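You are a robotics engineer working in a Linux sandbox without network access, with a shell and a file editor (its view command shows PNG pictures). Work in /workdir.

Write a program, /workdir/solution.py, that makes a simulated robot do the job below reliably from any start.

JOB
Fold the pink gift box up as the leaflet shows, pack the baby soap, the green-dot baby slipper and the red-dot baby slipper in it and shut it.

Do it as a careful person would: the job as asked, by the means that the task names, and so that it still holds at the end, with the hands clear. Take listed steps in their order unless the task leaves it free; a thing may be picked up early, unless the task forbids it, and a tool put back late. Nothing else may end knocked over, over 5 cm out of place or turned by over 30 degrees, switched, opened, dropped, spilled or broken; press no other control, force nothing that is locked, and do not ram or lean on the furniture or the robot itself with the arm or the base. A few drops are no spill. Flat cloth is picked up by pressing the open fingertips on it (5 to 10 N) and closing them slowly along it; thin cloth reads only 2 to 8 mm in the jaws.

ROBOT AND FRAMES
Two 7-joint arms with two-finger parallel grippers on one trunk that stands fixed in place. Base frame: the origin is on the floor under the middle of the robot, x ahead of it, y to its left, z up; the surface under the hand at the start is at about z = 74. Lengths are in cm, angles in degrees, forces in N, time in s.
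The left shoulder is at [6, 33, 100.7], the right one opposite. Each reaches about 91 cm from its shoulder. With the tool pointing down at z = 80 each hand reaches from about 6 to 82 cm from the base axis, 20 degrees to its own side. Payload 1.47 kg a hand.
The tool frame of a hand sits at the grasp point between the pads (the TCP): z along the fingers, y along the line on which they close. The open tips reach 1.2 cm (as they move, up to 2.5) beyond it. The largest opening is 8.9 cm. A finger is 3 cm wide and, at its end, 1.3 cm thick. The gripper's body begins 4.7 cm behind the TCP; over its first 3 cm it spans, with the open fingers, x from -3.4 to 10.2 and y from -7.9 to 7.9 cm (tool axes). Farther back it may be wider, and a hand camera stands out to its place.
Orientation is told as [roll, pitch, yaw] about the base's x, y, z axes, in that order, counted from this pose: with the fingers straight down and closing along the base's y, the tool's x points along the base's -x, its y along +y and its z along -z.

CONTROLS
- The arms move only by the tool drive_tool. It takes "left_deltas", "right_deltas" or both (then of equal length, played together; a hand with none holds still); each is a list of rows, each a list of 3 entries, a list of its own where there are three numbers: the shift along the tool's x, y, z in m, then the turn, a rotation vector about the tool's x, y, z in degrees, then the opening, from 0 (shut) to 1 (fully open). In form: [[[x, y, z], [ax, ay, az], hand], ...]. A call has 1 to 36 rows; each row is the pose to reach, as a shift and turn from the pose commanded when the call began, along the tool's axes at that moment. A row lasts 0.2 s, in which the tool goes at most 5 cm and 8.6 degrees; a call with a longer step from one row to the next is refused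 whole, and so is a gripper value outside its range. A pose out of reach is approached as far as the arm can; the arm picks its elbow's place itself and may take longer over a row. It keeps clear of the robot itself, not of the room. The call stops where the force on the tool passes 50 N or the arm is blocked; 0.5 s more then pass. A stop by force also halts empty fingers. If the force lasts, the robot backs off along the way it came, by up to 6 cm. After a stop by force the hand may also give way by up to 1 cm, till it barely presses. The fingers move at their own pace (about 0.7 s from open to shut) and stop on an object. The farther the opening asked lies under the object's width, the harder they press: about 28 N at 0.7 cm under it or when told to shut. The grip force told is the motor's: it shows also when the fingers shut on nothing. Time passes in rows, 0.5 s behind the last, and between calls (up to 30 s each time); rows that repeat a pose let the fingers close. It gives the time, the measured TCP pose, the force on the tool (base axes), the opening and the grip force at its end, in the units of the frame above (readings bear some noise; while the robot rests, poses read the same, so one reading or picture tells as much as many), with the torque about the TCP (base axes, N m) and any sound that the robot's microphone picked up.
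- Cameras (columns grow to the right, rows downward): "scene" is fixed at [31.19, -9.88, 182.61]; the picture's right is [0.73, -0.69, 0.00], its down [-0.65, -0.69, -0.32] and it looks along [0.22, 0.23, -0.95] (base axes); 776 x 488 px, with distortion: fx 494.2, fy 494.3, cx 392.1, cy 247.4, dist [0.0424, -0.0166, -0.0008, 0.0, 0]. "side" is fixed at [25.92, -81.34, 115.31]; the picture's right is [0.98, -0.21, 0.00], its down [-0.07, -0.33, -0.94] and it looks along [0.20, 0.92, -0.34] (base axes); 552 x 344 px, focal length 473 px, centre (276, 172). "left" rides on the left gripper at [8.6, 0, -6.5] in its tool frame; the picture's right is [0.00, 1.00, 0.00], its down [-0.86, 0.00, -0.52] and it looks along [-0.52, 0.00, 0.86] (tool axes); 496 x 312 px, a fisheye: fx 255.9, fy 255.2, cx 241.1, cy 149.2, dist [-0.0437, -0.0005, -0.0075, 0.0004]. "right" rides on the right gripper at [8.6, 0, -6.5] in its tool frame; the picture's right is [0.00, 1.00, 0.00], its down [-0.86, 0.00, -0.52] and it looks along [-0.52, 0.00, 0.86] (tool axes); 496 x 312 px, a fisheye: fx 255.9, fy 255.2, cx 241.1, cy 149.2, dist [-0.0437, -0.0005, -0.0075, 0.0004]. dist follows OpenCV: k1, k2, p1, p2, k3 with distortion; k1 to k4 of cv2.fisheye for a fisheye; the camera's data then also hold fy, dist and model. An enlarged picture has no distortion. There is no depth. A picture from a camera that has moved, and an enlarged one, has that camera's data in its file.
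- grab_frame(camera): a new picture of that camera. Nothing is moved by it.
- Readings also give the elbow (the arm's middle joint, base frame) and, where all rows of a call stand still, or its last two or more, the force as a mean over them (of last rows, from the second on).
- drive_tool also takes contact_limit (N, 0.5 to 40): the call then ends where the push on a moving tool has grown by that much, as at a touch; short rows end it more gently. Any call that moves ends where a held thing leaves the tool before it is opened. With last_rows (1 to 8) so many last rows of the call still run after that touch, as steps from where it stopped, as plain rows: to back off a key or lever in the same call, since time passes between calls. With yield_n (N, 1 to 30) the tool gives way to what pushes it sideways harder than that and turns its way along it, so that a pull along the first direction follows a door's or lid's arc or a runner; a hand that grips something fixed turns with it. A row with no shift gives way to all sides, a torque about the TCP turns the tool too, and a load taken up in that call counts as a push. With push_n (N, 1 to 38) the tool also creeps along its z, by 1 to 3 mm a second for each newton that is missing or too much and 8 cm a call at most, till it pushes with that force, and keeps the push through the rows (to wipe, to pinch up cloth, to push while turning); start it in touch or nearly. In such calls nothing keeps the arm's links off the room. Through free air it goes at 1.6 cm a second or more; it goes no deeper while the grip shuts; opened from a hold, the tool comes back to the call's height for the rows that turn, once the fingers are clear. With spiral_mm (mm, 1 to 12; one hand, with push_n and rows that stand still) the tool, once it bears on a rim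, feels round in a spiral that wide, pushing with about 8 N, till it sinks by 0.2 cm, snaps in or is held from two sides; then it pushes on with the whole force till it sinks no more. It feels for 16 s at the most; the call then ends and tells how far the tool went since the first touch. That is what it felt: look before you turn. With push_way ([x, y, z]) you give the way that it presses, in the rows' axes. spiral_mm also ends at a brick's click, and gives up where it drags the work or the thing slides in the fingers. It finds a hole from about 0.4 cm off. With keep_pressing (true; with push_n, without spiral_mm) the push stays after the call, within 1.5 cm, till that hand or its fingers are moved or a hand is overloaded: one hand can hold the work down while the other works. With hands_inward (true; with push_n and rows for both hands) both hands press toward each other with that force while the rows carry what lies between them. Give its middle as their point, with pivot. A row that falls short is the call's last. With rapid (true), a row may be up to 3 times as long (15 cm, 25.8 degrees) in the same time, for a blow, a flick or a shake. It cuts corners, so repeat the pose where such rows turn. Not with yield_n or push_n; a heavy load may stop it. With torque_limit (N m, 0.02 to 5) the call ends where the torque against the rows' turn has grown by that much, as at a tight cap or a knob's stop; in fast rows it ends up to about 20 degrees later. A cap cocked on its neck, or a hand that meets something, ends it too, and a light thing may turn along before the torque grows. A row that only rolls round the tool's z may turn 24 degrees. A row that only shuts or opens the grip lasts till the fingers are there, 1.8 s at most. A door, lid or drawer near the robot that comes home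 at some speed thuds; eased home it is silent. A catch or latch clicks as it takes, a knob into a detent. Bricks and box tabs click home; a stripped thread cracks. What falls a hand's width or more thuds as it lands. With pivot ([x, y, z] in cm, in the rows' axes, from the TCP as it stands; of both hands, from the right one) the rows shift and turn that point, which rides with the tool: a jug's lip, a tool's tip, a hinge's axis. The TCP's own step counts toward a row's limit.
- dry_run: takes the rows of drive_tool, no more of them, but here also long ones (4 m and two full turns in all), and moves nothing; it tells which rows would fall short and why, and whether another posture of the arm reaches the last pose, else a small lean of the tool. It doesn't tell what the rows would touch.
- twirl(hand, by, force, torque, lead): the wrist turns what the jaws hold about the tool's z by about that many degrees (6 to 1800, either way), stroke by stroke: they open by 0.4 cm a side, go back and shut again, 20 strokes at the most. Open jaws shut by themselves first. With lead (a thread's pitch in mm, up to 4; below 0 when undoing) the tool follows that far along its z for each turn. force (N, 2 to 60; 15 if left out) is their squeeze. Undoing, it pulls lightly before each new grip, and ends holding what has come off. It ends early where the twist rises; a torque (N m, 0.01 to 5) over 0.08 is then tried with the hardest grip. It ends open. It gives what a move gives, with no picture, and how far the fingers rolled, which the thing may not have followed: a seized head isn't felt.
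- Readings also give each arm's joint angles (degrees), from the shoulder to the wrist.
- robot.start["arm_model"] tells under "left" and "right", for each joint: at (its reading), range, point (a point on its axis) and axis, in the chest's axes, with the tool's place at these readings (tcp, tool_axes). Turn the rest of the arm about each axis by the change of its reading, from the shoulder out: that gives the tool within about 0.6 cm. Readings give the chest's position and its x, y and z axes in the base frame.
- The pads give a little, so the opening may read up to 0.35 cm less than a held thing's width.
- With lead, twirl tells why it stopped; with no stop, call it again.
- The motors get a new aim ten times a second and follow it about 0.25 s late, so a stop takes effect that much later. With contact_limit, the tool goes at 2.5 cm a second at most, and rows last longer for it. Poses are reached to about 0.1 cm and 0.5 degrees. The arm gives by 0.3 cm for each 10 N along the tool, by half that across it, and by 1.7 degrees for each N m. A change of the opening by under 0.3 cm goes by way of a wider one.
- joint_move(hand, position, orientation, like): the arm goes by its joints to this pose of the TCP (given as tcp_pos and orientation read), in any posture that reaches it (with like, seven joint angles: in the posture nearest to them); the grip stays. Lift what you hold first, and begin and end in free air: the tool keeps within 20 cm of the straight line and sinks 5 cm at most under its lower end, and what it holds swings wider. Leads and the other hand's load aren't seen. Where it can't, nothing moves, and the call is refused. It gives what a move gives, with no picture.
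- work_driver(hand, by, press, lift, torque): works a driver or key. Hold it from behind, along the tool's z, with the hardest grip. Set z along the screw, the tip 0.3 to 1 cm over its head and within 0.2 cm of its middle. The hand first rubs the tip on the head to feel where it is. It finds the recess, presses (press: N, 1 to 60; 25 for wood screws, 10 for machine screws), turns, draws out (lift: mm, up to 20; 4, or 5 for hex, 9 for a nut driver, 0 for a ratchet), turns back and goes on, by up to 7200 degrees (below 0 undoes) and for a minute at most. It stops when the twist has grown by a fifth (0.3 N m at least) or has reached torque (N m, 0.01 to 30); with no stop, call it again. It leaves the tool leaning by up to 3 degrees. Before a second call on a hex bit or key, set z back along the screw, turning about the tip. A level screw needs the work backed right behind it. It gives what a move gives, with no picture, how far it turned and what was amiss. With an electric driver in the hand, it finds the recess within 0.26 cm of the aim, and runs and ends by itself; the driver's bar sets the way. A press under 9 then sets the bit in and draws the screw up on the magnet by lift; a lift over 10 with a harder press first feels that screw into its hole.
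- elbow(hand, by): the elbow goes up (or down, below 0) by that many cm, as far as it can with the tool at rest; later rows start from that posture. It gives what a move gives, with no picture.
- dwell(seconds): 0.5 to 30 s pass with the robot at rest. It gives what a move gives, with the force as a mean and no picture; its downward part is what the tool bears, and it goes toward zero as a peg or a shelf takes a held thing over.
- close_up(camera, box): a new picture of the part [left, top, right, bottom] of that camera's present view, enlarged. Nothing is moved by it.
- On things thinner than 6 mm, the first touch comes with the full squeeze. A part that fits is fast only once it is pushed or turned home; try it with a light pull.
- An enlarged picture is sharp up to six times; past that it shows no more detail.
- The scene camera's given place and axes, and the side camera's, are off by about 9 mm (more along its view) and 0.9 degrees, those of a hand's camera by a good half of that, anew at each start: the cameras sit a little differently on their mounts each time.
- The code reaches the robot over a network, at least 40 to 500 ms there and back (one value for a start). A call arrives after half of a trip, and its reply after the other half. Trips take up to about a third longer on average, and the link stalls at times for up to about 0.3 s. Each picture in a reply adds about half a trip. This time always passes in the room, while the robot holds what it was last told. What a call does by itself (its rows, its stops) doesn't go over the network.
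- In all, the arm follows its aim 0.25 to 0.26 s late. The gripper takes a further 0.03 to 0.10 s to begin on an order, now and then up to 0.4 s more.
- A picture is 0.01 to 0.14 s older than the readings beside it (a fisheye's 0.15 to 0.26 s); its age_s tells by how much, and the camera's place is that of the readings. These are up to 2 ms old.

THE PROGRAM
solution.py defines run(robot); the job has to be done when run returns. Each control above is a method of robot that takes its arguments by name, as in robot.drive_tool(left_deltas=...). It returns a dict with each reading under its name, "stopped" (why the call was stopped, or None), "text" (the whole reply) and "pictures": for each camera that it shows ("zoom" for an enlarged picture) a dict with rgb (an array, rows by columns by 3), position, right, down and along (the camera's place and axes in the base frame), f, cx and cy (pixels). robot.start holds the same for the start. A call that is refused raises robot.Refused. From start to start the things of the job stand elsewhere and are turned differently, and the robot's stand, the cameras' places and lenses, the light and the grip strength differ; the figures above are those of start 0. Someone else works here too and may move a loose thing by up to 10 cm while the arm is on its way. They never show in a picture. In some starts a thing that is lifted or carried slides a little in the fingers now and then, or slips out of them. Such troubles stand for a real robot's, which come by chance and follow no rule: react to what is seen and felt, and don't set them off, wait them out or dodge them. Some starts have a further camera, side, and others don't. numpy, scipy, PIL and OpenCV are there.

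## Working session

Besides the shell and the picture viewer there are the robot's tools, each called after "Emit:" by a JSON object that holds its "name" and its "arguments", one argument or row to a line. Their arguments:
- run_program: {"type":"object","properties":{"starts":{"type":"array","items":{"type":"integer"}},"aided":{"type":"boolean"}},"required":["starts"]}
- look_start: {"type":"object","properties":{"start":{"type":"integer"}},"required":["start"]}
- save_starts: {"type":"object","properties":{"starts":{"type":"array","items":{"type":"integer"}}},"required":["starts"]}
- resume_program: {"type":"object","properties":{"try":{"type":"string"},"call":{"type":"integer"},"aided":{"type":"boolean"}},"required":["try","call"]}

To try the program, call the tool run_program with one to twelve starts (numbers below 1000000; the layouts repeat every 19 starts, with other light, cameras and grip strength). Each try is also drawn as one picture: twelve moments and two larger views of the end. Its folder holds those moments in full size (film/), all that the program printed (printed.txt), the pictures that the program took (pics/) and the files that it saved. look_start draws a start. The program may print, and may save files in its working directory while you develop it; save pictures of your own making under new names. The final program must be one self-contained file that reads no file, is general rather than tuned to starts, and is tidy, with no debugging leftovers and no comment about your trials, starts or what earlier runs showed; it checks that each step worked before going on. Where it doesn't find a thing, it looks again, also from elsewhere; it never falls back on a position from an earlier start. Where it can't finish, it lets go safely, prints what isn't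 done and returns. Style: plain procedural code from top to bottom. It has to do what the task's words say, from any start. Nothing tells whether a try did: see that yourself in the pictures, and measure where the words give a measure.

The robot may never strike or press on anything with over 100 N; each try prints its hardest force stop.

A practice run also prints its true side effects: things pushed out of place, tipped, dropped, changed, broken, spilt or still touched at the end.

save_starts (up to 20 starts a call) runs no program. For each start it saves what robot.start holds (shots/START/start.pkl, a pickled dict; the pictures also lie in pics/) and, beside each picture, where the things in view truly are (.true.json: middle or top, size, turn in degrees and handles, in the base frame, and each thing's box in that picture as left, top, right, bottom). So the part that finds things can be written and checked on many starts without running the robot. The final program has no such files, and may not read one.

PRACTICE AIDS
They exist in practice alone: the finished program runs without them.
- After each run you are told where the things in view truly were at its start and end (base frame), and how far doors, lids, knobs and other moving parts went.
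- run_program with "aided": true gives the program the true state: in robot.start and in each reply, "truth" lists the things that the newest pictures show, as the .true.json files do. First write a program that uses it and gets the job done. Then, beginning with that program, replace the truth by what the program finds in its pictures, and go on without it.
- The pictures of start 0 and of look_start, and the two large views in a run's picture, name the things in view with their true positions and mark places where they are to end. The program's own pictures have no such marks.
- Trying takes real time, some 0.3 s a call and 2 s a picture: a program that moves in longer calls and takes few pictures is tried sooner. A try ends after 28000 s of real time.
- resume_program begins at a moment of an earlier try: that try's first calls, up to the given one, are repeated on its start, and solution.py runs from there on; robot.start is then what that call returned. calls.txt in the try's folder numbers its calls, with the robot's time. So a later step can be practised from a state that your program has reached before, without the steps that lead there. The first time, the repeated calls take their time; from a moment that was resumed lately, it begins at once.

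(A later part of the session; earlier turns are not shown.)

```bash
cd /workdir/dev; ls; wc -l core.py see.py plan.py carry.py fold.py pack.py main.py; cat core.py
```

```text
aid.py
carry.py
core.py
ed.py
fake.py
fold.py
geo.py
lay.py
lg.sh
main.py
mk.py
model.py
o2.txt
off.py
old
pack.py
plan.py
rl.sh
see.py
show.py
sim.py
t10.py
t11.py
t12.py
t13.py
t14.py
t15.py
t16.py
t17.py
t18.py
t19.py
t20.py
t21.py
t22.py
t23.py
t24.py
t25.py
t26.py
t27.py
t28.py
t29.py
t30.py
t31.py
t32.py
t33.py
t34.py
t8.py
util.py
x1.py
x2.py
  270 core.py
  232 see.py
  138 plan.py
  127 carry.py
  370 fold.py
  174 pack.py
   16 main.py
 1327 total
import re
from collections import namedtuple
from contextlib import suppress
from functools import partial
from itertools import permutations
from types import SimpleNamespace

import cv2
import numpy as np
from scipy.optimize import least_squares
from scipy.spatial.transform import Rotation

Pose = namedtuple("Pose", "p R width")
HANDS = ("left", "right")
SHOULDERS = {"left": (6, 33), "right": (6, -33)}
UP = np.array([0.0, 0.0, 1.0])
DOWN = np.diag([-1.0, 1.0, -1.0])
OPEN, GRIP = 8.9, 1.8
CARD = 0.28
WALL, FLAP, LID = 6.09, 12.67, 11.96
FLOOR_X, FLOOR_Y = 10.83, 6.15
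RIM = WALL + CARD / 2
S = SimpleNamespace(robot=None, read={}, aim={}, table=74.0, box=None, places={}, edge=None, wall=None, room=None, clicks=0, tint={}, mount={hand: np.zeros(6) for hand in HANDS})


class Trouble(Exception):
    """A step of the job did not work."""


def vec(*values):
    return np.array(values, float)


def cs(degrees):
    return np.cos(np.radians(degrees)), np.sin(np.radians(degrees))


def turn(axis, degrees):
    axis = np.asarray(axis, float)
    return Rotation.from_rotvec(axis / np.linalg.norm(axis) * np.radians(degrees)).as_matrix()


def axes(camera, lean=0.0, toward=0.0):
    """Tool axes: fingers down, camera at a bearing, then the wrist leant toward another bearing."""
    c, s = cs(camera)
    return turn((-cs(toward)[1], cs(toward)[0], 0), lean) @ np.array([[c, s, 0], [s, -c, 0], [0, 0, -1.0]])


def reach(width):
    """How far the fingertips stand out beyond the TCP at an opening."""
    return 1.25 + 5.5 * (np.sqrt(1 - (width / 11.15 - 0.1487) ** 2) - 0.7644)


def tip_at(point, R, width=0.0, finger=0):
    """Pose with the middle of the tips, or the inner tip edge of one finger (+1 or -1), at a point."""
    return Pose(np.asarray(point, float) - R @ vec(0, finger * width / 2, reach(width)), R, width)


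TIP_SHAPE = np.array([(side * (1.1 + 0.45 * cs(a)[0]), y, 0.45 * (cs(a)[1] - 1)) for side in (-1, 1) for y in (0, 0.62)
                      for a in range(0, 91, 15)] + [(side * 0.6, 1.33, -0.8) for side in (-1, 1)])


def touching(point, normal, R, width=0.0, fingers=(-1, 1)):
    """Pose at which the fingertips just touch a face, given by a point on it and its outward normal."""
    shape = np.concatenate([TIP_SHAPE * (1, f, 1) + (0, f * width / 2, reach(width)) for f in fingers]) @ R.T
    depth = -shape @ np.asarray(normal, float)
    weight = np.exp((depth - depth.max()) / 0.2)
    spot = weight @ shape / weight.sum()
    spot -= np.asarray(normal, float) * (depth.max() + spot @ normal)
    return Pose(np.asarray(point, float) - spot, R, width)


def shifted(pose, x=0.0, y=0.0, z=0.0):
    return Pose(pose.p + (x, y, z), pose.R, pose.width)


def mirrored(pose, side):
    """The pose as it is for side +1, or its mirror image across the box's middle for side -1."""
    return Pose(pose.p * (side, 1, 1), np.diag([side, 1, 1.0]) @ pose.R @ np.diag([1.0, side, 1]), pose.width)


def on_box(pose):
    """A pose given in the box's frame, in the base frame."""
    R = turn(UP, S.box[2])
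    return Pose(vec(S.box[0], S.box[1], S.table) + R @ pose.p, R @ pose.R, pose.width)


def in_box(place):
    """A place on the table, in the box's frame."""
    return (*(turn(UP, -S.box[2])[:2, :2] @ np.subtract(place[:2], S.box[:2])), wrapped(place[2] - S.box[2]))


def note(reply):
    if "time" in reply:
        S.read = {key: value for key, value in S.read.items() if "mean force" not in key}
        S.read.update({key: value for key, value in reply.items() if key != "pictures"})
    S.clicks += str(reply.get("heard", "")).count("click")
    return reply


def measured(hand):
    R = Rotation.from_euler("xyz", S.read[hand + "_orientation"], degrees=True).as_matrix() @ DOWN
    return Pose(vec(*S.read[hand + "_tcp_pos"]), R, S.read[hand + "_width"])


def force(hand):
    return vec(*S.read.get(hand + "_mean force", S.read[hand + "_contact_force"]))


def angle_between(a, b):
    return np.degrees(Rotation.from_matrix(a.T @ b).magnitude())


def blend(a, b, share):
    rotation = Rotation.from_matrix(a.R.T @ b.R).as_rotvec()
    return Pose(a.p + (b.p - a.p) * share, a.R @ Rotation.from_rotvec(rotation * share).as_matrix(), b.width)


def drive(ways, step=3.5, swing=7.5, rest=0, **options):
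    """Lead the hands through lists of poses in the base frame, by at most step cm and swing degrees a row."""
    rows = {hand: [] for hand in ways}
    here = {hand: S.aim[hand] for hand in ways}
    for i in range(max(len(way) for way in ways.values())):
        there = {hand: way[min(i, len(way) - 1)] for hand, way in ways.items()}
        count = max(max(np.linalg.norm(there[h].p - here[h].p) / step, angle_between(here[h].R, there[h].R) / swing) for h in ways)
        count = max(1, int(np.ceil(count - 1e-6)))
        for hand in ways:
            rows[hand] += [blend(here[hand], there[hand], (k + 1) / count) for k in range(count)]
        here = there
    rows = {hand: way + way[-1:] * rest for hand, way in rows.items()}
    total = len(next(iter(rows.values())))
    for part in np.array_split(np.arange(total), -(-total // 36)):
        deltas = {}
        for hand in ways:
            p, R, _ = S.aim[hand]
            deltas[hand + "_deltas"] = [[(R.T @ (row.p - p) / 100).tolist(), Rotation.from_matrix(R.T @ row.R).as_rotvec(degrees=True).tolist(),
                                         float(np.clip(row.width / OPEN, 0, 1))] for row in (rows[hand][i] for i in part)]
        reply = note(S.robot.drive_tool(**deltas, **options))
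        short = [key for key in reply if "out of reach" in key]
        for hand in HANDS:
            if hand in ways:
                S.aim[hand] = rows[hand][part[-1]]
            if (reply["stopped"] and (hand in ways or hand in reply["stopped"])) or any(key.startswith(hand) for key in short):
                S.aim[hand] = measured(hand)._replace(width=S.aim[hand].width)
        if "left the tool" in str(reply["stopped"]) and all(S.aim[hand].width != GRIP for hand in ways):
            row = part[0] + int(re.search(r"row (\d+)", reply["stopped"])[1]) - 1
            return drive({hand: way[min(row, total - 1):] for hand, way in rows.items()}, step, swing, **options)
        if reply["stopped"] or short:
            return reply["stopped"] or reply[short[0]]
    return None


def move(hand, poses, **options):
    """Lead one hand through poses given in the box's frame."""
    go(hand, [on_box(pose) for pose in ([poses] if isinstance(poses, Pose) else poses)], **options)


def wrapped(degrees):
    return (degrees + 180) % 360 - 180


def bearing_of(vector):
    return np.degrees(np.arctan2(vector[1], vector[0]))


def outward(hand, point):
    """The bearing from the hand's shoulder to a point."""
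    return bearing_of(np.asarray(point)[:2] - SHOULDERS[hand])


def glide(hand, pose, **options):
    """Go straight to a pose in the base frame, turning the way round that the wrist allows."""
    here = S.aim[hand]
    start, end = (outward(hand, p) + wrapped(bearing_of(R[:, 0]) - outward(hand, p)) for p, R, _ in (here, pose))
    unturned = pose._replace(R=turn(UP, start - end) @ pose.R)
    way = [blend(here, unturned, share) for share in np.linspace(0, 1, 2 + int(abs(end - start) / 60))[1:]]
    go(hand, [row._replace(R=turn(UP, (end - start) * (i + 1) / len(way)) @ row.R) for i, row in enumerate(way)], **options)


def arm_chain(hand, joints):
    """The tool's place and axes, and a point on and the direction of each joint's axis."""
    model = S.robot.start["arm_model"][hand]
    R, t, points, directions = np.eye(3), vec(*S.read["chest position"]), [], []
    for axis, point, change in zip(model["axis"], model["point"], np.asarray(joints) - model["at"]):
        points.append(R @ point + t)
        directions.append(R @ axis)
        step = turn(axis, change)
        R, t = R @ step, t + R @ (point - step @ point)
    return R @ model["tcp"] + t, R @ np.array(model["tool_axes"]).T, np.array(points), np.array(directions)


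def posture(hand, pose):
    """Joint angles that reach a pose with the elbow up. Where the left elbow lies far back, it is drawn in from the wall."""
    side = 1 if hand == "right" else -1
    wrist = pose.p - 22 * pose.R[:, 2] - vec(*SHOULDERS[hand], 0)
    limits = vec(170, 112, 170, 178, 170, 172, 170)
    found = []
    for roll in (0, 110, -110):
        joints = vec(side * np.degrees(np.arctan2(wrist[1], wrist[0])), 0, 0, 90, 0, 80, roll)
        for i in range(50):
            p, R, points, directions = arm_chain(hand, joints)
            error = np.r_[pose.p - p, 20 * Rotation.from_matrix(pose.R @ R.T).as_rotvec()]
            J = np.r_[np.cross(directions, p - points).T, 20 * directions.T]
            change = np.degrees(J.T @ np.linalg.solve(J @ J.T + 0.5 * np.eye(6), error))
            if i < 42:
                free = np.linalg.svd(J)[2][-1]
                inward = np.clip(-2.5 * joints[1] - 30, 0, 25) if hand == "left" else 0
                change -= 0.3 * free * (free[2] * (joints[2] - inward) + 0.15 * free[4] * joints[4])
            joints = np.clip(joints + change * min(1, 15 / (np.abs(change).max() + 1e-9)), -limits, limits)
        found.append((100 * np.linalg.norm(error) + np.abs(joints) @ (0, 0, 1, 0, 0.2, 0, 0.1), joints))
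    return min(found, key=lambda entry: entry[0])[1]


def hand_of(side):
    return "right" if side > 0 else "left"


def rise(hand, height, width):
    """Set the fingers, then go straight up till the TCP is so high above the table or the arm is stretched."""
    here = S.aim[hand]._replace(width=width)
    drive({hand: [here] * 3 + [shifted(here, z=max(0, S.table + height - here.p[2]))]})


def draw_elbow_in():
    """Raise the left elbow if it hangs out toward the wall."""
    if S.read["left_elbow"][1] > 40:
        note(S.robot.elbow(hand="left", by=10))


def wait(seconds):
    note(S.robot.dwell(seconds=seconds))


def swing_to(hand, pose):
    """Go by the joints to a pose in the base frame, with the elbow up. Where that is refused, try from above the pose, then go straight."""
    angles = Rotation.from_matrix(pose.R @ DOWN.T).as_euler("xyz", degrees=True)
    pose = pose._replace(width=S.aim[hand].width)
    for _ in range(2):
        with suppress(S.robot.Refused):
            reply = note(S.robot.joint_move(hand=hand, position=pose.p.tolist(), orientation=angles.tolist(), like=posture(hand, pose).tolist()))
            S.aim[hand] = measured(hand)._replace(width=pose.width) if reply["stopped"] else pose
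            if reply["stopped"]:
                raise Trouble(f"the {hand} arm was stopped: {reply['stopped']}")
            return
        drive({hand: [S.aim[hand]._replace(p=pose.p + 8 * UP)]})
    glide(hand, pose)


def go(hand, poses, **options):
    """Lead one hand through poses given in the base frame."""
    stopped = drive({hand: poses}, **options)
    if stopped:
        raise Trouble(f"the {hand} hand was stopped: {stopped}")


def bear_down(hand, newtons, first, until=lambda: False):
    """Press straight down from where the hand touches, without pulling sideways."""
    target = shifted(S.aim[hand], z=-first)
    for _ in range(9):
        go(hand, [target], step=0.3, rest=2)
        push = force(hand)
        if abs(push[2] - newtons) < 2.5 or until():
            return
        target = shifted(target, push[0] / 18, push[1] / 18, np.clip((push[2] - newtons) / 20, -0.5, 0.5))


def press(hand, pose, newtons):
    """Come down on the card at a touching pose in the base frame and press on it."""
    go(hand, [shifted(pose, z=1.0), shifted(pose, z=0.2)], step=1.5)
    bear_down(hand, newtons, 0.2 + newtons / 30)
```

```bash
cd /workdir/dev; cat fold.py
```

```text
def work(side, poses, **options):
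    """Lead the hand of one side through poses that are given for the right-hand side of the box."""
    move(hand_of(side), [mirrored(pose, side) for pose in poses], **options)


def box_force(hand):
    return turn(UP, S.box[2]).T @ force(hand)


def holds_card(hand):
    return 0.14 < S.read[hand + "_width"] < 0.7


def swing(side, pose):
    swing_to(hand_of(side), on_box(mirrored(pose, side)))


def step_aside(side):
    """Draw the hand back beside the box and bring its arm into the plain posture."""
    hand, plain = hand_of(side), on_box(mirrored(tip_at((22, -2, 17), axes(30, 15, 0)), side))
    here = S.aim[hand]
    go(hand, [here._replace(p=plain.p + 6 * (here.R - plain.R)[:, 2])])
    swing_to(hand, plain)
    go(hand, [plain])


def bears_on_card(hand, seconds):
    """Keep still while a crease sets, and feel whether the panel pushes back."""
    wait(seconds)
    return np.linalg.norm(force(hand)) > 0.35


def crease(side, panel, approach, push, seconds, retreat):
    """Push a panel so far over that it springs back to about a right angle."""
    for _ in range(2):
        work(side, approach, step=2.5)
        work(side, push, step=0.9)
        felt = bears_on_card(hand_of(side), seconds)
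        work(side, retreat, step=1.8)
        if felt:
            return
    raise Trouble(f"the {panel} could not be folded")


def on_arc(hinge, outward, radius, angle):
    """A point of a panel that is folded up by an angle, and the normal of its lower face."""
    c, s = cs(angle)
    outward = np.asarray(outward, float)
    return vec(*hinge, CARD / 2) + radius * (c * outward + s * UP), s * outward - c * UP


def on_front_edge(angle, low, push, lean=2.5):
    """The outer finger of the open hand at the blank's front edge, as that swings up about the back crease."""
    point = on_arc((6, FLOOR_Y), (0, -1, 0), 2 * FLOOR_Y + WALL, angle)[0]
    return tip_at(point + vec(0, push, -low), axes(0, lean, -90), OPEN, 1)


def prise_front(newtons):
    """Lift the flat front edge by the grip of a finger's pad that is pressed against it. Beyond the table's edge the finger goes lower."""
    lean, sink = (9, 0.22) if overhang() > 0 else (2.5, 0.06)
    move("right", on_front_edge(0, -1.5, -0.7, lean))
    for low in np.arange(CARD / 2, 0.85, sink):
        move("right", on_front_edge(0, low, -0.7, lean), step=0.5, rest=3)
        if force("right")[2] > 1.5:
            break
    depth = 0.4
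    for _ in range(5):
        move("right", on_front_edge(0, low, depth, lean), step=0.25, rest=2)
        push = box_force("right")
        missing = newtons + push[1] + 0.3 * push[2]
        if missing < 0.8:
            break
        depth += min(missing / 9, 0.6)
    way, angle = [], 0.0
    while angle < 35:
        angle += min(0.19 + angle / 8, 2.2)
        way.append(on_front_edge(angle, low + depth * cs(angle)[1], depth * cs(angle)[0], np.interp(angle, (2, 12), (lean, 2.5))))
    move("right", way)
    move("right", [shifted(pose, y=-0.5) for pose in way[-3:-10:-3]] + [shifted(way[-9], y=-2.5)], step=2)


def pinch_front(tilt=0.0, width=0.0):
    """Pose that grips the upright front wall while the floor is tilted up about the back crease."""
    crease = on_arc((6, FLOOR_Y), (0, -1, 0), 2 * FLOOR_Y, tilt)[0]
    return tip_at(crease + 3.0 * UP, axes(0), width)


BACK_HOLD = touching((-3, 11, CARD), UP, axes(90, 28, 90), OPEN)
FLAP_HOLD = touching((-21.8, 0, CARD), UP, axes(180, 15, 180), OPEN)


def hold_blank():
    """Hold the flat blank down by its back wall."""
    swing_to("left", Pose(vec(45, 24, S.table + 26), on_box(BACK_HOLD).R, OPEN))
    swing_to("right", Pose(vec(40, -18, S.table + 26), on_box(on_front_edge(0, 0, 0)).R, OPEN))
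    move("left", [shifted(BACK_HOLD, y=-5, z=9), shifted(BACK_HOLD, z=3)])
    move("right", on_front_edge(0, -14, -1.5))
    press("left", on_box(BACK_HOLD), 18)
    if not blank_is_there(["right"]):
        raise Trouble("the blank is not where it was")


def grip_front_wall():
    """Lift the front edge, so that the floor swings up about the back crease, and pinch the front wall."""
    for newtons in (6, 8, 10):
        move("right", on_front_edge(0, -14, -1.5))
        prise_front(newtons)
        move("right", [on_front_edge(0, -0.3, -0.7), on_front_edge(0, -0.3, 0.3)], step=2)
        move("right", [on_front_edge(angle, 1.4, push) for angle, push in ((6, 0.8), (12, 0.8), (18, 0.7), (24, 0.6), (30, 0.5))], step=0.5)
        move("right", [on_front_edge(angle, 0.3 + angle / 30, 0.3) for angle in (36, 42, 48, 54, 60, 65)] + [pinch_front(76, OPEN)], step=0.9)
        move("right", [pinch_front(76, width) for width in (5, 2.5, 0)], rest=4)
        if holds_card("right"):
            return
        move("right", [pinch_front(76, OPEN)] * 4 + [shifted(pinch_front(76, OPEN), y=-14, z=4)])
    raise Trouble("the front wall could not be lifted")


def lift_walls(station):
    """Fold the floor up against the held back wall, then set it down at the station with both long walls raised."""
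    move("right", [pinch_front(tilt) for tilt in (82, 88, 93, 97)], step=1.2, rest=6)
    move("right", [pinch_front(tilt) for tilt in range(90, 49, -5)], step=1.2)
    move("left", [shifted(BACK_HOLD, z=0.5), shifted(BACK_HOLD, y=-2, z=5), shifted(BACK_HOLD, x=-12, y=-3, z=18), shifted(FLAP_HOLD, y=6, z=20)], step=2.5)
    move("right", [pinch_front(tilt) for tilt in range(45, 4, -5)], step=1.2)
    S.box = station
    move("right", [pinch_front(5), pinch_front(0)], step=1.2, swing=2.5, rest=2)
    if not holds_card("right"):
        raise Trouble("the front wall slipped out of the fingers")


def on_front(angle):
    """The open hand's outer finger against the outer face of the front wall."""
    point, normal = on_arc((-5, -FLOOR_Y), (0, -1, 0), 4.8, angle)
    return tip_at(point + normal * CARD / 2, axes(0, 10, -90), OPEN, 1)


def on_back(angle, x, radius, lean, toward):
    """Shut fingers on the outer face of the back wall or of the lid, which stand at an angle."""
    point, normal = on_arc((x, FLOOR_Y), (0, 1, 0), radius, angle)
    return touching(point + normal * CARD / 2, normal, axes(90, lean, toward))


BACK_WAY = [on_back(*stage) for stage in (
    (29, 11.8, 13.5, 62, 22), (42, 11.8, 13, 62, 22), (55, 11.5, 12.5, 60, 20), (68, 10.5, 12, 56, 20), (80, 9, 12, 52, 20), (92, 8, 11, 46, 20),
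    (104, 7, 10, 40, 22), (116, 6, 9, 34, 26), (128, 5, 8, 28, 32), (139, 4, 7.5, 23, 40), (151, 3, 7.2, 19, 45))]


def crease_walls():
    """Bend the front and the back wall so far over that they spring back to upright."""
    move("left", shifted(FLAP_HOLD, z=4))
    press("left", on_box(FLAP_HOLD), 20)
    move("right", [pinch_front(0, width) for width in (3, 6, OPEN)] + [shifted(pinch_front(0, OPEN), y=-1.5)], step=2.5)
    crease(1, "front wall", [shifted(on_front(55), y=-2.5)], [on_front(angle) for angle in np.linspace(58, 157, 10)], 6,
           [on_front(angle) for angle in (135, 120, 100, 80)] + [shifted(on_front(70), y=-1.5, z=z) for z in (0, 9)])
    crease(1, "back wall", [tip_at((22, 3, 16), axes(60, 30, 0)), shifted(BACK_WAY[0], x=7, z=4), shifted(BACK_WAY[0], x=6)], BACK_WAY, 6,
           BACK_WAY[-2:2:-1] + [shifted(BACK_WAY[3], x=7, y=1)])
    step_aside(1)


def front_grip(width=0.0, lift=0.0):
    return tip_at((5.5, -FLOOR_Y, 3.4 + lift), axes(0, 10, 0), width)


def hold_front(side):
    """Pinch the upright front wall, which holds the box and sets it square."""
    work(side, [shifted(front_grip(5, 11), x=2), front_grip(5, 5), front_grip(5)], step=2.5)
    work(side, [front_grip(width) for width in (3, 1.5, 0)], rest=3)
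    work(side, [front_grip(0, -0.2)], rest=2)
    if not holds_card(hand_of(side)):
        raise Trouble("the front wall is not between the fingers")


def leave_front(side):
    work(side, [front_grip(width) for width in (2, 5, 5)] + [front_grip(5, 5), shifted(front_grip(5, 12), x=2)], step=3)
    step_aside(side)


def lid_grip(width=0.0, back=0.0, y=0.0, z=0.0):
    R = axes(0, 50, 0)
    return tip_at(vec(7.7, FLOOR_Y - 0.15 + y, 14.1 + z) - back * R[:, 2], R)._replace(width=width)


def hold_lid(side):
    """Pinch the lid at its upper corner, which keeps the back wall upright."""
    work(side, [lid_grip(OPEN, 13, 1.7), lid_grip(OPEN, 0, 1.7)], step=2.5)
    work(side, [lid_grip(width, 0, width * 0.2) for width in (7, 5, 3.5, 2, 1, 0)], step=0.25, rest=3)
    work(side, [lid_grip(z=-0.3)], rest=2)
    if not holds_card(hand_of(side)):
        raise Trouble("the lid is not between the fingers")


def leave_lid(side):
    work(side, [lid_grip(width) for width in (2, 5, 5)] + [lid_grip(5, 12, 0.5), shifted(lid_grip(5, 12), y=-4)], step=3)
    step_aside(side)


def on_ear(angle, end):
    """Shut fingers on the outer face of the ear of the back (+1) or front (-1) wall."""
    if end > 0:
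        wall, height = 84, 1.9
        R = axes(*(np.interp(angle, (20, 60, 90, 120, 140), values) for values in ((105, 92, 70, 70, 70), (52, 47, 42, 42, 42), (-40, -40, -35, -15, -10))))
    else:
        wall, height, R = 90, 2.4, axes(-50, 30, 0)
    c, s = cs(angle)
    tilt = turn((1, 0, 0), end * (wall - 90))
    normal = tilt @ vec(s, end * c, 0)
    point = vec(10.5, end * FLOOR_Y, 0) + tilt @ vec(4.5 * c, -end * 4.5 * s, height + 2.2 * s * np.radians(wall - 90))
    return touching(point + normal * CARD / 2, normal, R)


def fold_ears(side):
    """Push the two ears of one side so far in that they spring back to a right angle."""
    for end in (1, -1):
        start = on_ear(-28 if end > 0 else -22, end)
        crease(side, "ear", [shifted(start, x=5, z=4), shifted(start, x=4), start], [on_ear(angle, end) for angle in np.linspace(-10, 141, 14)], 4,
               [on_ear(angle, end) for angle in (120, 100, 80, 60)] + [shifted(on_ear(60, end), x=7, z=4)])
    step_aside(side)


def across_wall(out):
    """Fingers that close across the side wall, with the wrist leant outward and clear of the lid."""
    return turn((0, 1, 0), out) @ axes(90, 22, -90)


def on_flap_edge(angle, depth, out=18, width=0.0):
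    """The back of the inner finger against the free edge of the side flap."""
    R = across_wall(out)
    point = on_arc((FLOOR_X, -3.0), (1, 0, 0), FLAP - depth, angle)[0]
    return tip_at(point + R @ vec(0, 1.33, 2.2), R, width, -1)


def tipped(pose, angle):
    """A pose that rides with the box as its far end is tipped up about the crease at the near end."""
    R, crease = turn((0, 1, 0), angle), vec(FLOOR_X, 0, 0)
    return Pose(crease + R @ (pose.p - crease), R @ pose.R, pose.width)


def raise_side(side):
    """Tip the box, so that a finger gets under the edge of the side flap, and swing that flap upright."""
    hand, holder = hand_of(side), hand_of(-side)
    swing(side, shifted(on_flap_edge(13, -1.2), z=11))
    for newtons in (3.5, 4.5, 5.5):
        work(side, [shifted(on_flap_edge(13, -1.2), z=5), on_flap_edge(13, -1.2)])
        work(-side, [tipped(front_grip(), 6.5)], swing=1.5, rest=2)
        depth = 0.0
        for _ in range(6):
            work(side, [on_flap_edge(13, depth)], step=0.3, rest=2)
            missing = newtons - side * box_force(hand)[0]
            if missing < 0.8:
                break
            depth += min(missing / 9, 0.4)
        drive({holder: [on_box(mirrored(tipped(front_grip(0, -0.2), angle), -side)) for angle in (4.4, 2.2, 0)],
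               hand: [on_box(mirrored(on_flap_edge(angle, depth + 0.1), side)) for angle in (15, 17, 19)]}, step=0.3)
        work(side, [on_flap_edge(26, depth + 0.2)] + [on_flap_edge(angle, depth + 0.3, out) for angle, out in ((34, 18), (42, 18), (52, 18), (65, 15), (80, 10), (93, 10))], step=0.6)
        felt = bears_on_card(hand, 3)
        work(side, [on_flap_edge(75, 0.6, 12), on_flap_edge(55, 0.3), on_flap_edge(42, -1.5), shifted(on_flap_edge(42, -1.5), x=1, z=8)], step=2)
        if felt:
            return step_aside(side)
    raise Trouble("a side wall could not be raised")


def on_inner_wall(angle, width, out):
    """The inner finger on the inner wall, which is rolled over from upright by an angle."""
    c, s = cs(angle)
    hinge = vec(FLOOR_X, -2.6, RIM) + 0.68 * vec(-cs(angle / 2)[1], 0, cs(angle / 2)[0])
    normal = vec(c, 0, s)
    return touching(hinge + 4.4 * vec(-s, 0, c) + normal * CARD / 2, normal, across_wall(out), width, (-1,))


def astride(width, z, out=0):
    """One finger on each side of the double wall."""
    return tip_at((FLOOR_X + CARD / 2 - max(width, 0.96) / 2, -1.7, z), across_wall(out), width)


def behind_wall(angle, width=OPEN, out=20, radius=5.4):
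    """The outer finger behind the outer wall, which stands at an angle."""
    point, normal = on_arc((FLOOR_X, -1.9), (1, 0, 0), radius, angle)
    return tip_at(point + normal * CARD / 2, across_wall(out), width, 1)


def bend_inner_wall(side):
    """Swing the straight side flap upright and bend its inner wall over the ears."""
    swing(side, shifted(on_flap_edge(40, -1.5), x=2, z=8))
    work(side, [shifted(on_flap_edge(40, -1.5), x=1, z=6), on_flap_edge(40, -1.0)])
    work(side, [on_flap_edge(*stage) for stage in ((46, 0.4), (55, 0.6, 18, 1), (65, 0.7, 15, 3), (78, 0.7, 10, 5), (92, 0.7, 10, 7.2))], step=0.8)
    work(side, [on_inner_wall(*stage) for stage in ((30, 7.2, 10), (65, 7.2, 10), (90, 7.2, 10), (105, 6.6, 10), (120, 5.9, 8), (135, 4.8, 5))], step=0.7)


def catch_side(side):
    """Feel whether the bent flap has sprung back. If so, push it upright and bring the inner finger onto its inner wall."""
    way = [shifted(behind_wall(28), x=0.6 + 0.36 * z, z=z) for z in (11, 6, 0)] + [behind_wall(angle) for angle in (35, 50, 65, 76)]
    swing(side, way[0])
    work(side, way[1:3], step=2)
    work(side, way[3:], step=0.6)
    if not bears_on_card(hand_of(side), 3):
        work(side, [way[-2], shifted(way[-2], x=4, z=9), way[0]], step=2)
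        step_aside(side)
        return False
    work(side, [behind_wall(91, *stage) for stage in ((OPEN,), (8,), (7,), (6,), (5.2,), (5.2, 14, 5), (5.2, 8, 4))], step=0.4)
    return True


def lock_side(side, clicks):
    """Squeeze the inner wall upright, low down, and press its tabs into the slots."""
    hand, top = hand_of(side), touching((10.25, -3.0, RIM + 0.27), UP, across_wall(0))
    work(side, [astride(5.2, 3.4, 3), astride(5.2, 2.6)], step=0.5)
    work(side, [astride(width, np.interp(width, (1, 2.4, 3.6, 5.2), (1.6, 1.72, 1.87, 2.5))) for width in np.linspace(4.8, 0, 13)], rest=4)
    if 0.45 < S.read[hand + "_width"] < 1.4:
        bear_down(hand, 36, 0.8, lambda: S.clicks >= clicks)
        eased = blend(S.aim[hand], measured(hand), 0.9)
        go(hand, [eased._replace(width=width) for width in (0, 1.8)], step=0.6, rest=4)
        work(side, [astride(0, z)._replace(width=3.5) for z in (2.2, 8.5)] + [shifted(top, z=1.6)], step=2, rest=2)
        press(hand, on_box(mirrored(top, side)), 21)
        if S.clicks < clicks:
            bear_down(hand, 34, 0.3, lambda: S.clicks >= clicks)
        work(side, [shifted(top, z=2), shifted(top, x=5, z=4)])
    else:
        work(side, [astride(OPEN, 3)] * 5 + [astride(OPEN, 11), shifted(astride(OPEN, 11), x=9)], step=2)
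    work(side, [tip_at((23, -1, 11), axes(90))])
    step_aside(side)


def roll_side(side):
    """Roll the side flap over the ears into a double wall that stands by itself."""
    clicks = S.clicks + 2
    bend_inner_wall(side)
    for _ in range(3):
        lock_side(side, clicks)
        if S.clicks >= clicks or not catch_side(side):
            return
    raise Trouble("the tabs of an inner wall did not click into their slots")


def fold_box():
    draw_elbow_in()
    survey(first=True)
    station = plan_station()
    for _ in range(4):
        lay_out(station)
        try:
            hold_blank()
            grip_front_wall()
            break
        except Trouble as trouble:
            print(f"Trying again, as {trouble}.")
            let_go()
            survey()
    else:
        raise Trouble("the first fold could not be made")
    lift_walls(station)
    crease_walls()
    hold_front(1)
    move("left", [shifted(FLAP_HOLD, z=0.5), shifted(FLAP_HOLD, y=-4, z=11)], step=2.5)
    step_aside(-1)
    fold_ears(-1)
    hold_front(-1)
    leave_front(1)
    fold_ears(1)
    raise_side(1)
    hold_front(1)
    leave_front(-1)
    raise_side(-1)
    hold_lid(-1)
    leave_front(1)
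    roll_side(1)
    hold_lid(1)
    leave_lid(-1)
    roll_side(-1)
    leave_lid(1)
```

```bash
cd /workdir/dev; cat x1.py; echo ------; cat x2.py; echo -----; cat mk.py; cat main.py
```

```text
def main():
    side=1; hand='right'; clicks=S.clicks+2
    L=lambda t:log(t,'side',P=(10,0,4),half=7)
    swing(side, shifted(on_flap_edge(40, -1.5), x=2, z=8))
    work(side, [shifted(on_flap_edge(40, -1.5), x=1, z=6), on_flap_edge(40, -1.0)])
    work(side, [on_flap_edge(*stage) for stage in ((46, 0.4), (55, 0.6, 18, 1), (65, 0.7, 15, 3), (78, 0.7, 10, 5), (92, 0.7, 10, 7.2))], step=0.8)
    work(side, [on_inner_wall(*stage) for stage in ((30, 7.2, 10), (65, 7.2, 10), (90, 7.2, 10), (105, 6.6, 10), (120, 5.9, 8), (135, 4.8, 5))], step=0.7); L('135')
    work(side, [astride(5.2, 3.4, 3), astride(5.2, 2.6)], step=0.5); L('astride')
    work(side, [astride(width, np.interp(width, (1, 2.4, 3.6, 5.2), (1.6, 1.72, 1.87, 2.5))) for width in np.linspace(4.8, 0, 13)], rest=4); L('squeezed')
    note(S.robot.grab_frame(camera='right'))
    bear_down(hand, 36, 0.8, lambda: S.clicks >= clicks); L('pushed')
------
def on_inner2(angle, width, out, radius=4.4, top=None):
    c, s = cs(angle)
    top = angle / 2 if top is None else top
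    hinge = vec(FLOOR_X, -2.6, RIM) + 0.68 * vec(-cs(top)[1], 0, cs(top)[0])
    normal = vec(c, 0, s)
    return touching(hinge + radius * vec(-s, 0, c) + normal * CARD / 2, normal, across_wall(out), width, (-1,))
def main():
    side=1; hand='right'; clicks=S.clicks+2
    L=lambda t:log(t,'side',P=(11,0,5),half=8)
    swing(side, shifted(on_flap_edge(40, -1.5), x=2, z=8))
    work(side, [shifted(on_flap_edge(40, -1.5), x=1, z=6), on_flap_edge(40, -1.0)])
    work(side, [on_flap_edge(*stage) for stage in ((46, 0.4), (55, 0.6, 18, 1), (65, 0.7, 15, 3), (78, 0.7, 10, 5), (92, 0.7, 10, 7.2))], step=0.8)
    work(side, [on_inner_wall(*stage) for stage in ((30, 7.2, 10), (65, 7.2, 10), (90, 7.2, 10))], step=0.7); L('90')
    for st in ((90,7.2,10,1.5,55),(110,7.2,10,1.5,75),(130,7.2,10,1.5,97),(130,6,8,3,95),(135,4.8,5,4.4,90)):
        work(side,[on_inner2(*st)],step=0.5); L(str(st))
    work(side, [astride(5.2, 3.4, 3), astride(5.2, 2.6)], step=0.5); L('astride')
    W=np.linspace(4.8, 0, 13)
    work(side, [astride(width, np.interp(width, (1, 2.4, 3.6, 5.2), (1.6, 1.72, 1.87, 2.5))) for width in W[:6]], rest=2); L('2.8')
    work(side, [astride(width, np.interp(width, (1, 2.4, 3.6, 5.2), (1.6, 1.72, 1.87, 2.5))) for width in W[6:]], rest=4); L('squeezed')
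    bear_down(hand, 36, 0.8, lambda: S.clicks >= clicks); L('pushed')
-----
#!/usr/bin/env python3
# mk.py final | mk.py dev [STOP] [nopics] | mk.py resume RUN CALL 'code'
import sys, glob, pickle, py_compile, os, zlib, numpy as np
os.chdir('/workdir/dev')
src=''.join(open(p).read() for p in ('core.py','see.py','plan.py','carry.py','fold.py','pack.py','main.py'))
mode=sys.argv[1]
if mode!='final':
    src+='\n'+open('model.py').read()+open('aid.py').read()
    res=None; stop=None
    if mode=='resume':
        d=sorted(glob.glob('/workdir/runs/'+sys.argv[2]+'*'))[-1]; st=pickle.load(open(d+'/states.pkl','rb')); n=int(sys.argv[3])
        res=(n,st[n],None if st['room'] is None else zlib.compress(np.clip(st['room']*2,-100,100).round().astype(np.int8).tobytes()))
        code=sys.argv[4]
        src+=open(code).read() if code.endswith('.py') else '\ndef main():\n    '+code+'\n'
    elif len(sys.argv)>2 and sys.argv[2]!='-': stop=sys.argv[2]
    src+=f'\nRESUME = {res!r}\nSTOP = {stop!r}\nPICS = {"nopics" not in sys.argv}\n'
open('/workdir/solution.py','w').write(src); py_compile.compile('/workdir/solution.py',doraise=True); print('ok',len(src.splitlines()))


def run(robot):
    S.robot = robot
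    note(robot.start)
    S.aim = {hand: measured(hand)._replace(width=OPEN) for hand in HANDS}
    steps = [("fold the box", fold_box)] + [(f"pack the {item.name}", partial(pack, item)) for item in ITEMS] + [("shut the box", shut_box)]
    for done, (_, step) in enumerate(steps):
        try:
            step()
        except (Trouble, robot.Refused) as trouble:
            print(f"Stopped, as {trouble}. Not done: {'; '.join(name for name, _ in steps[done:])}.")
            with suppress(Trouble, robot.Refused):
                let_go()
            return
    print("The box is folded, packed and shut.")
```

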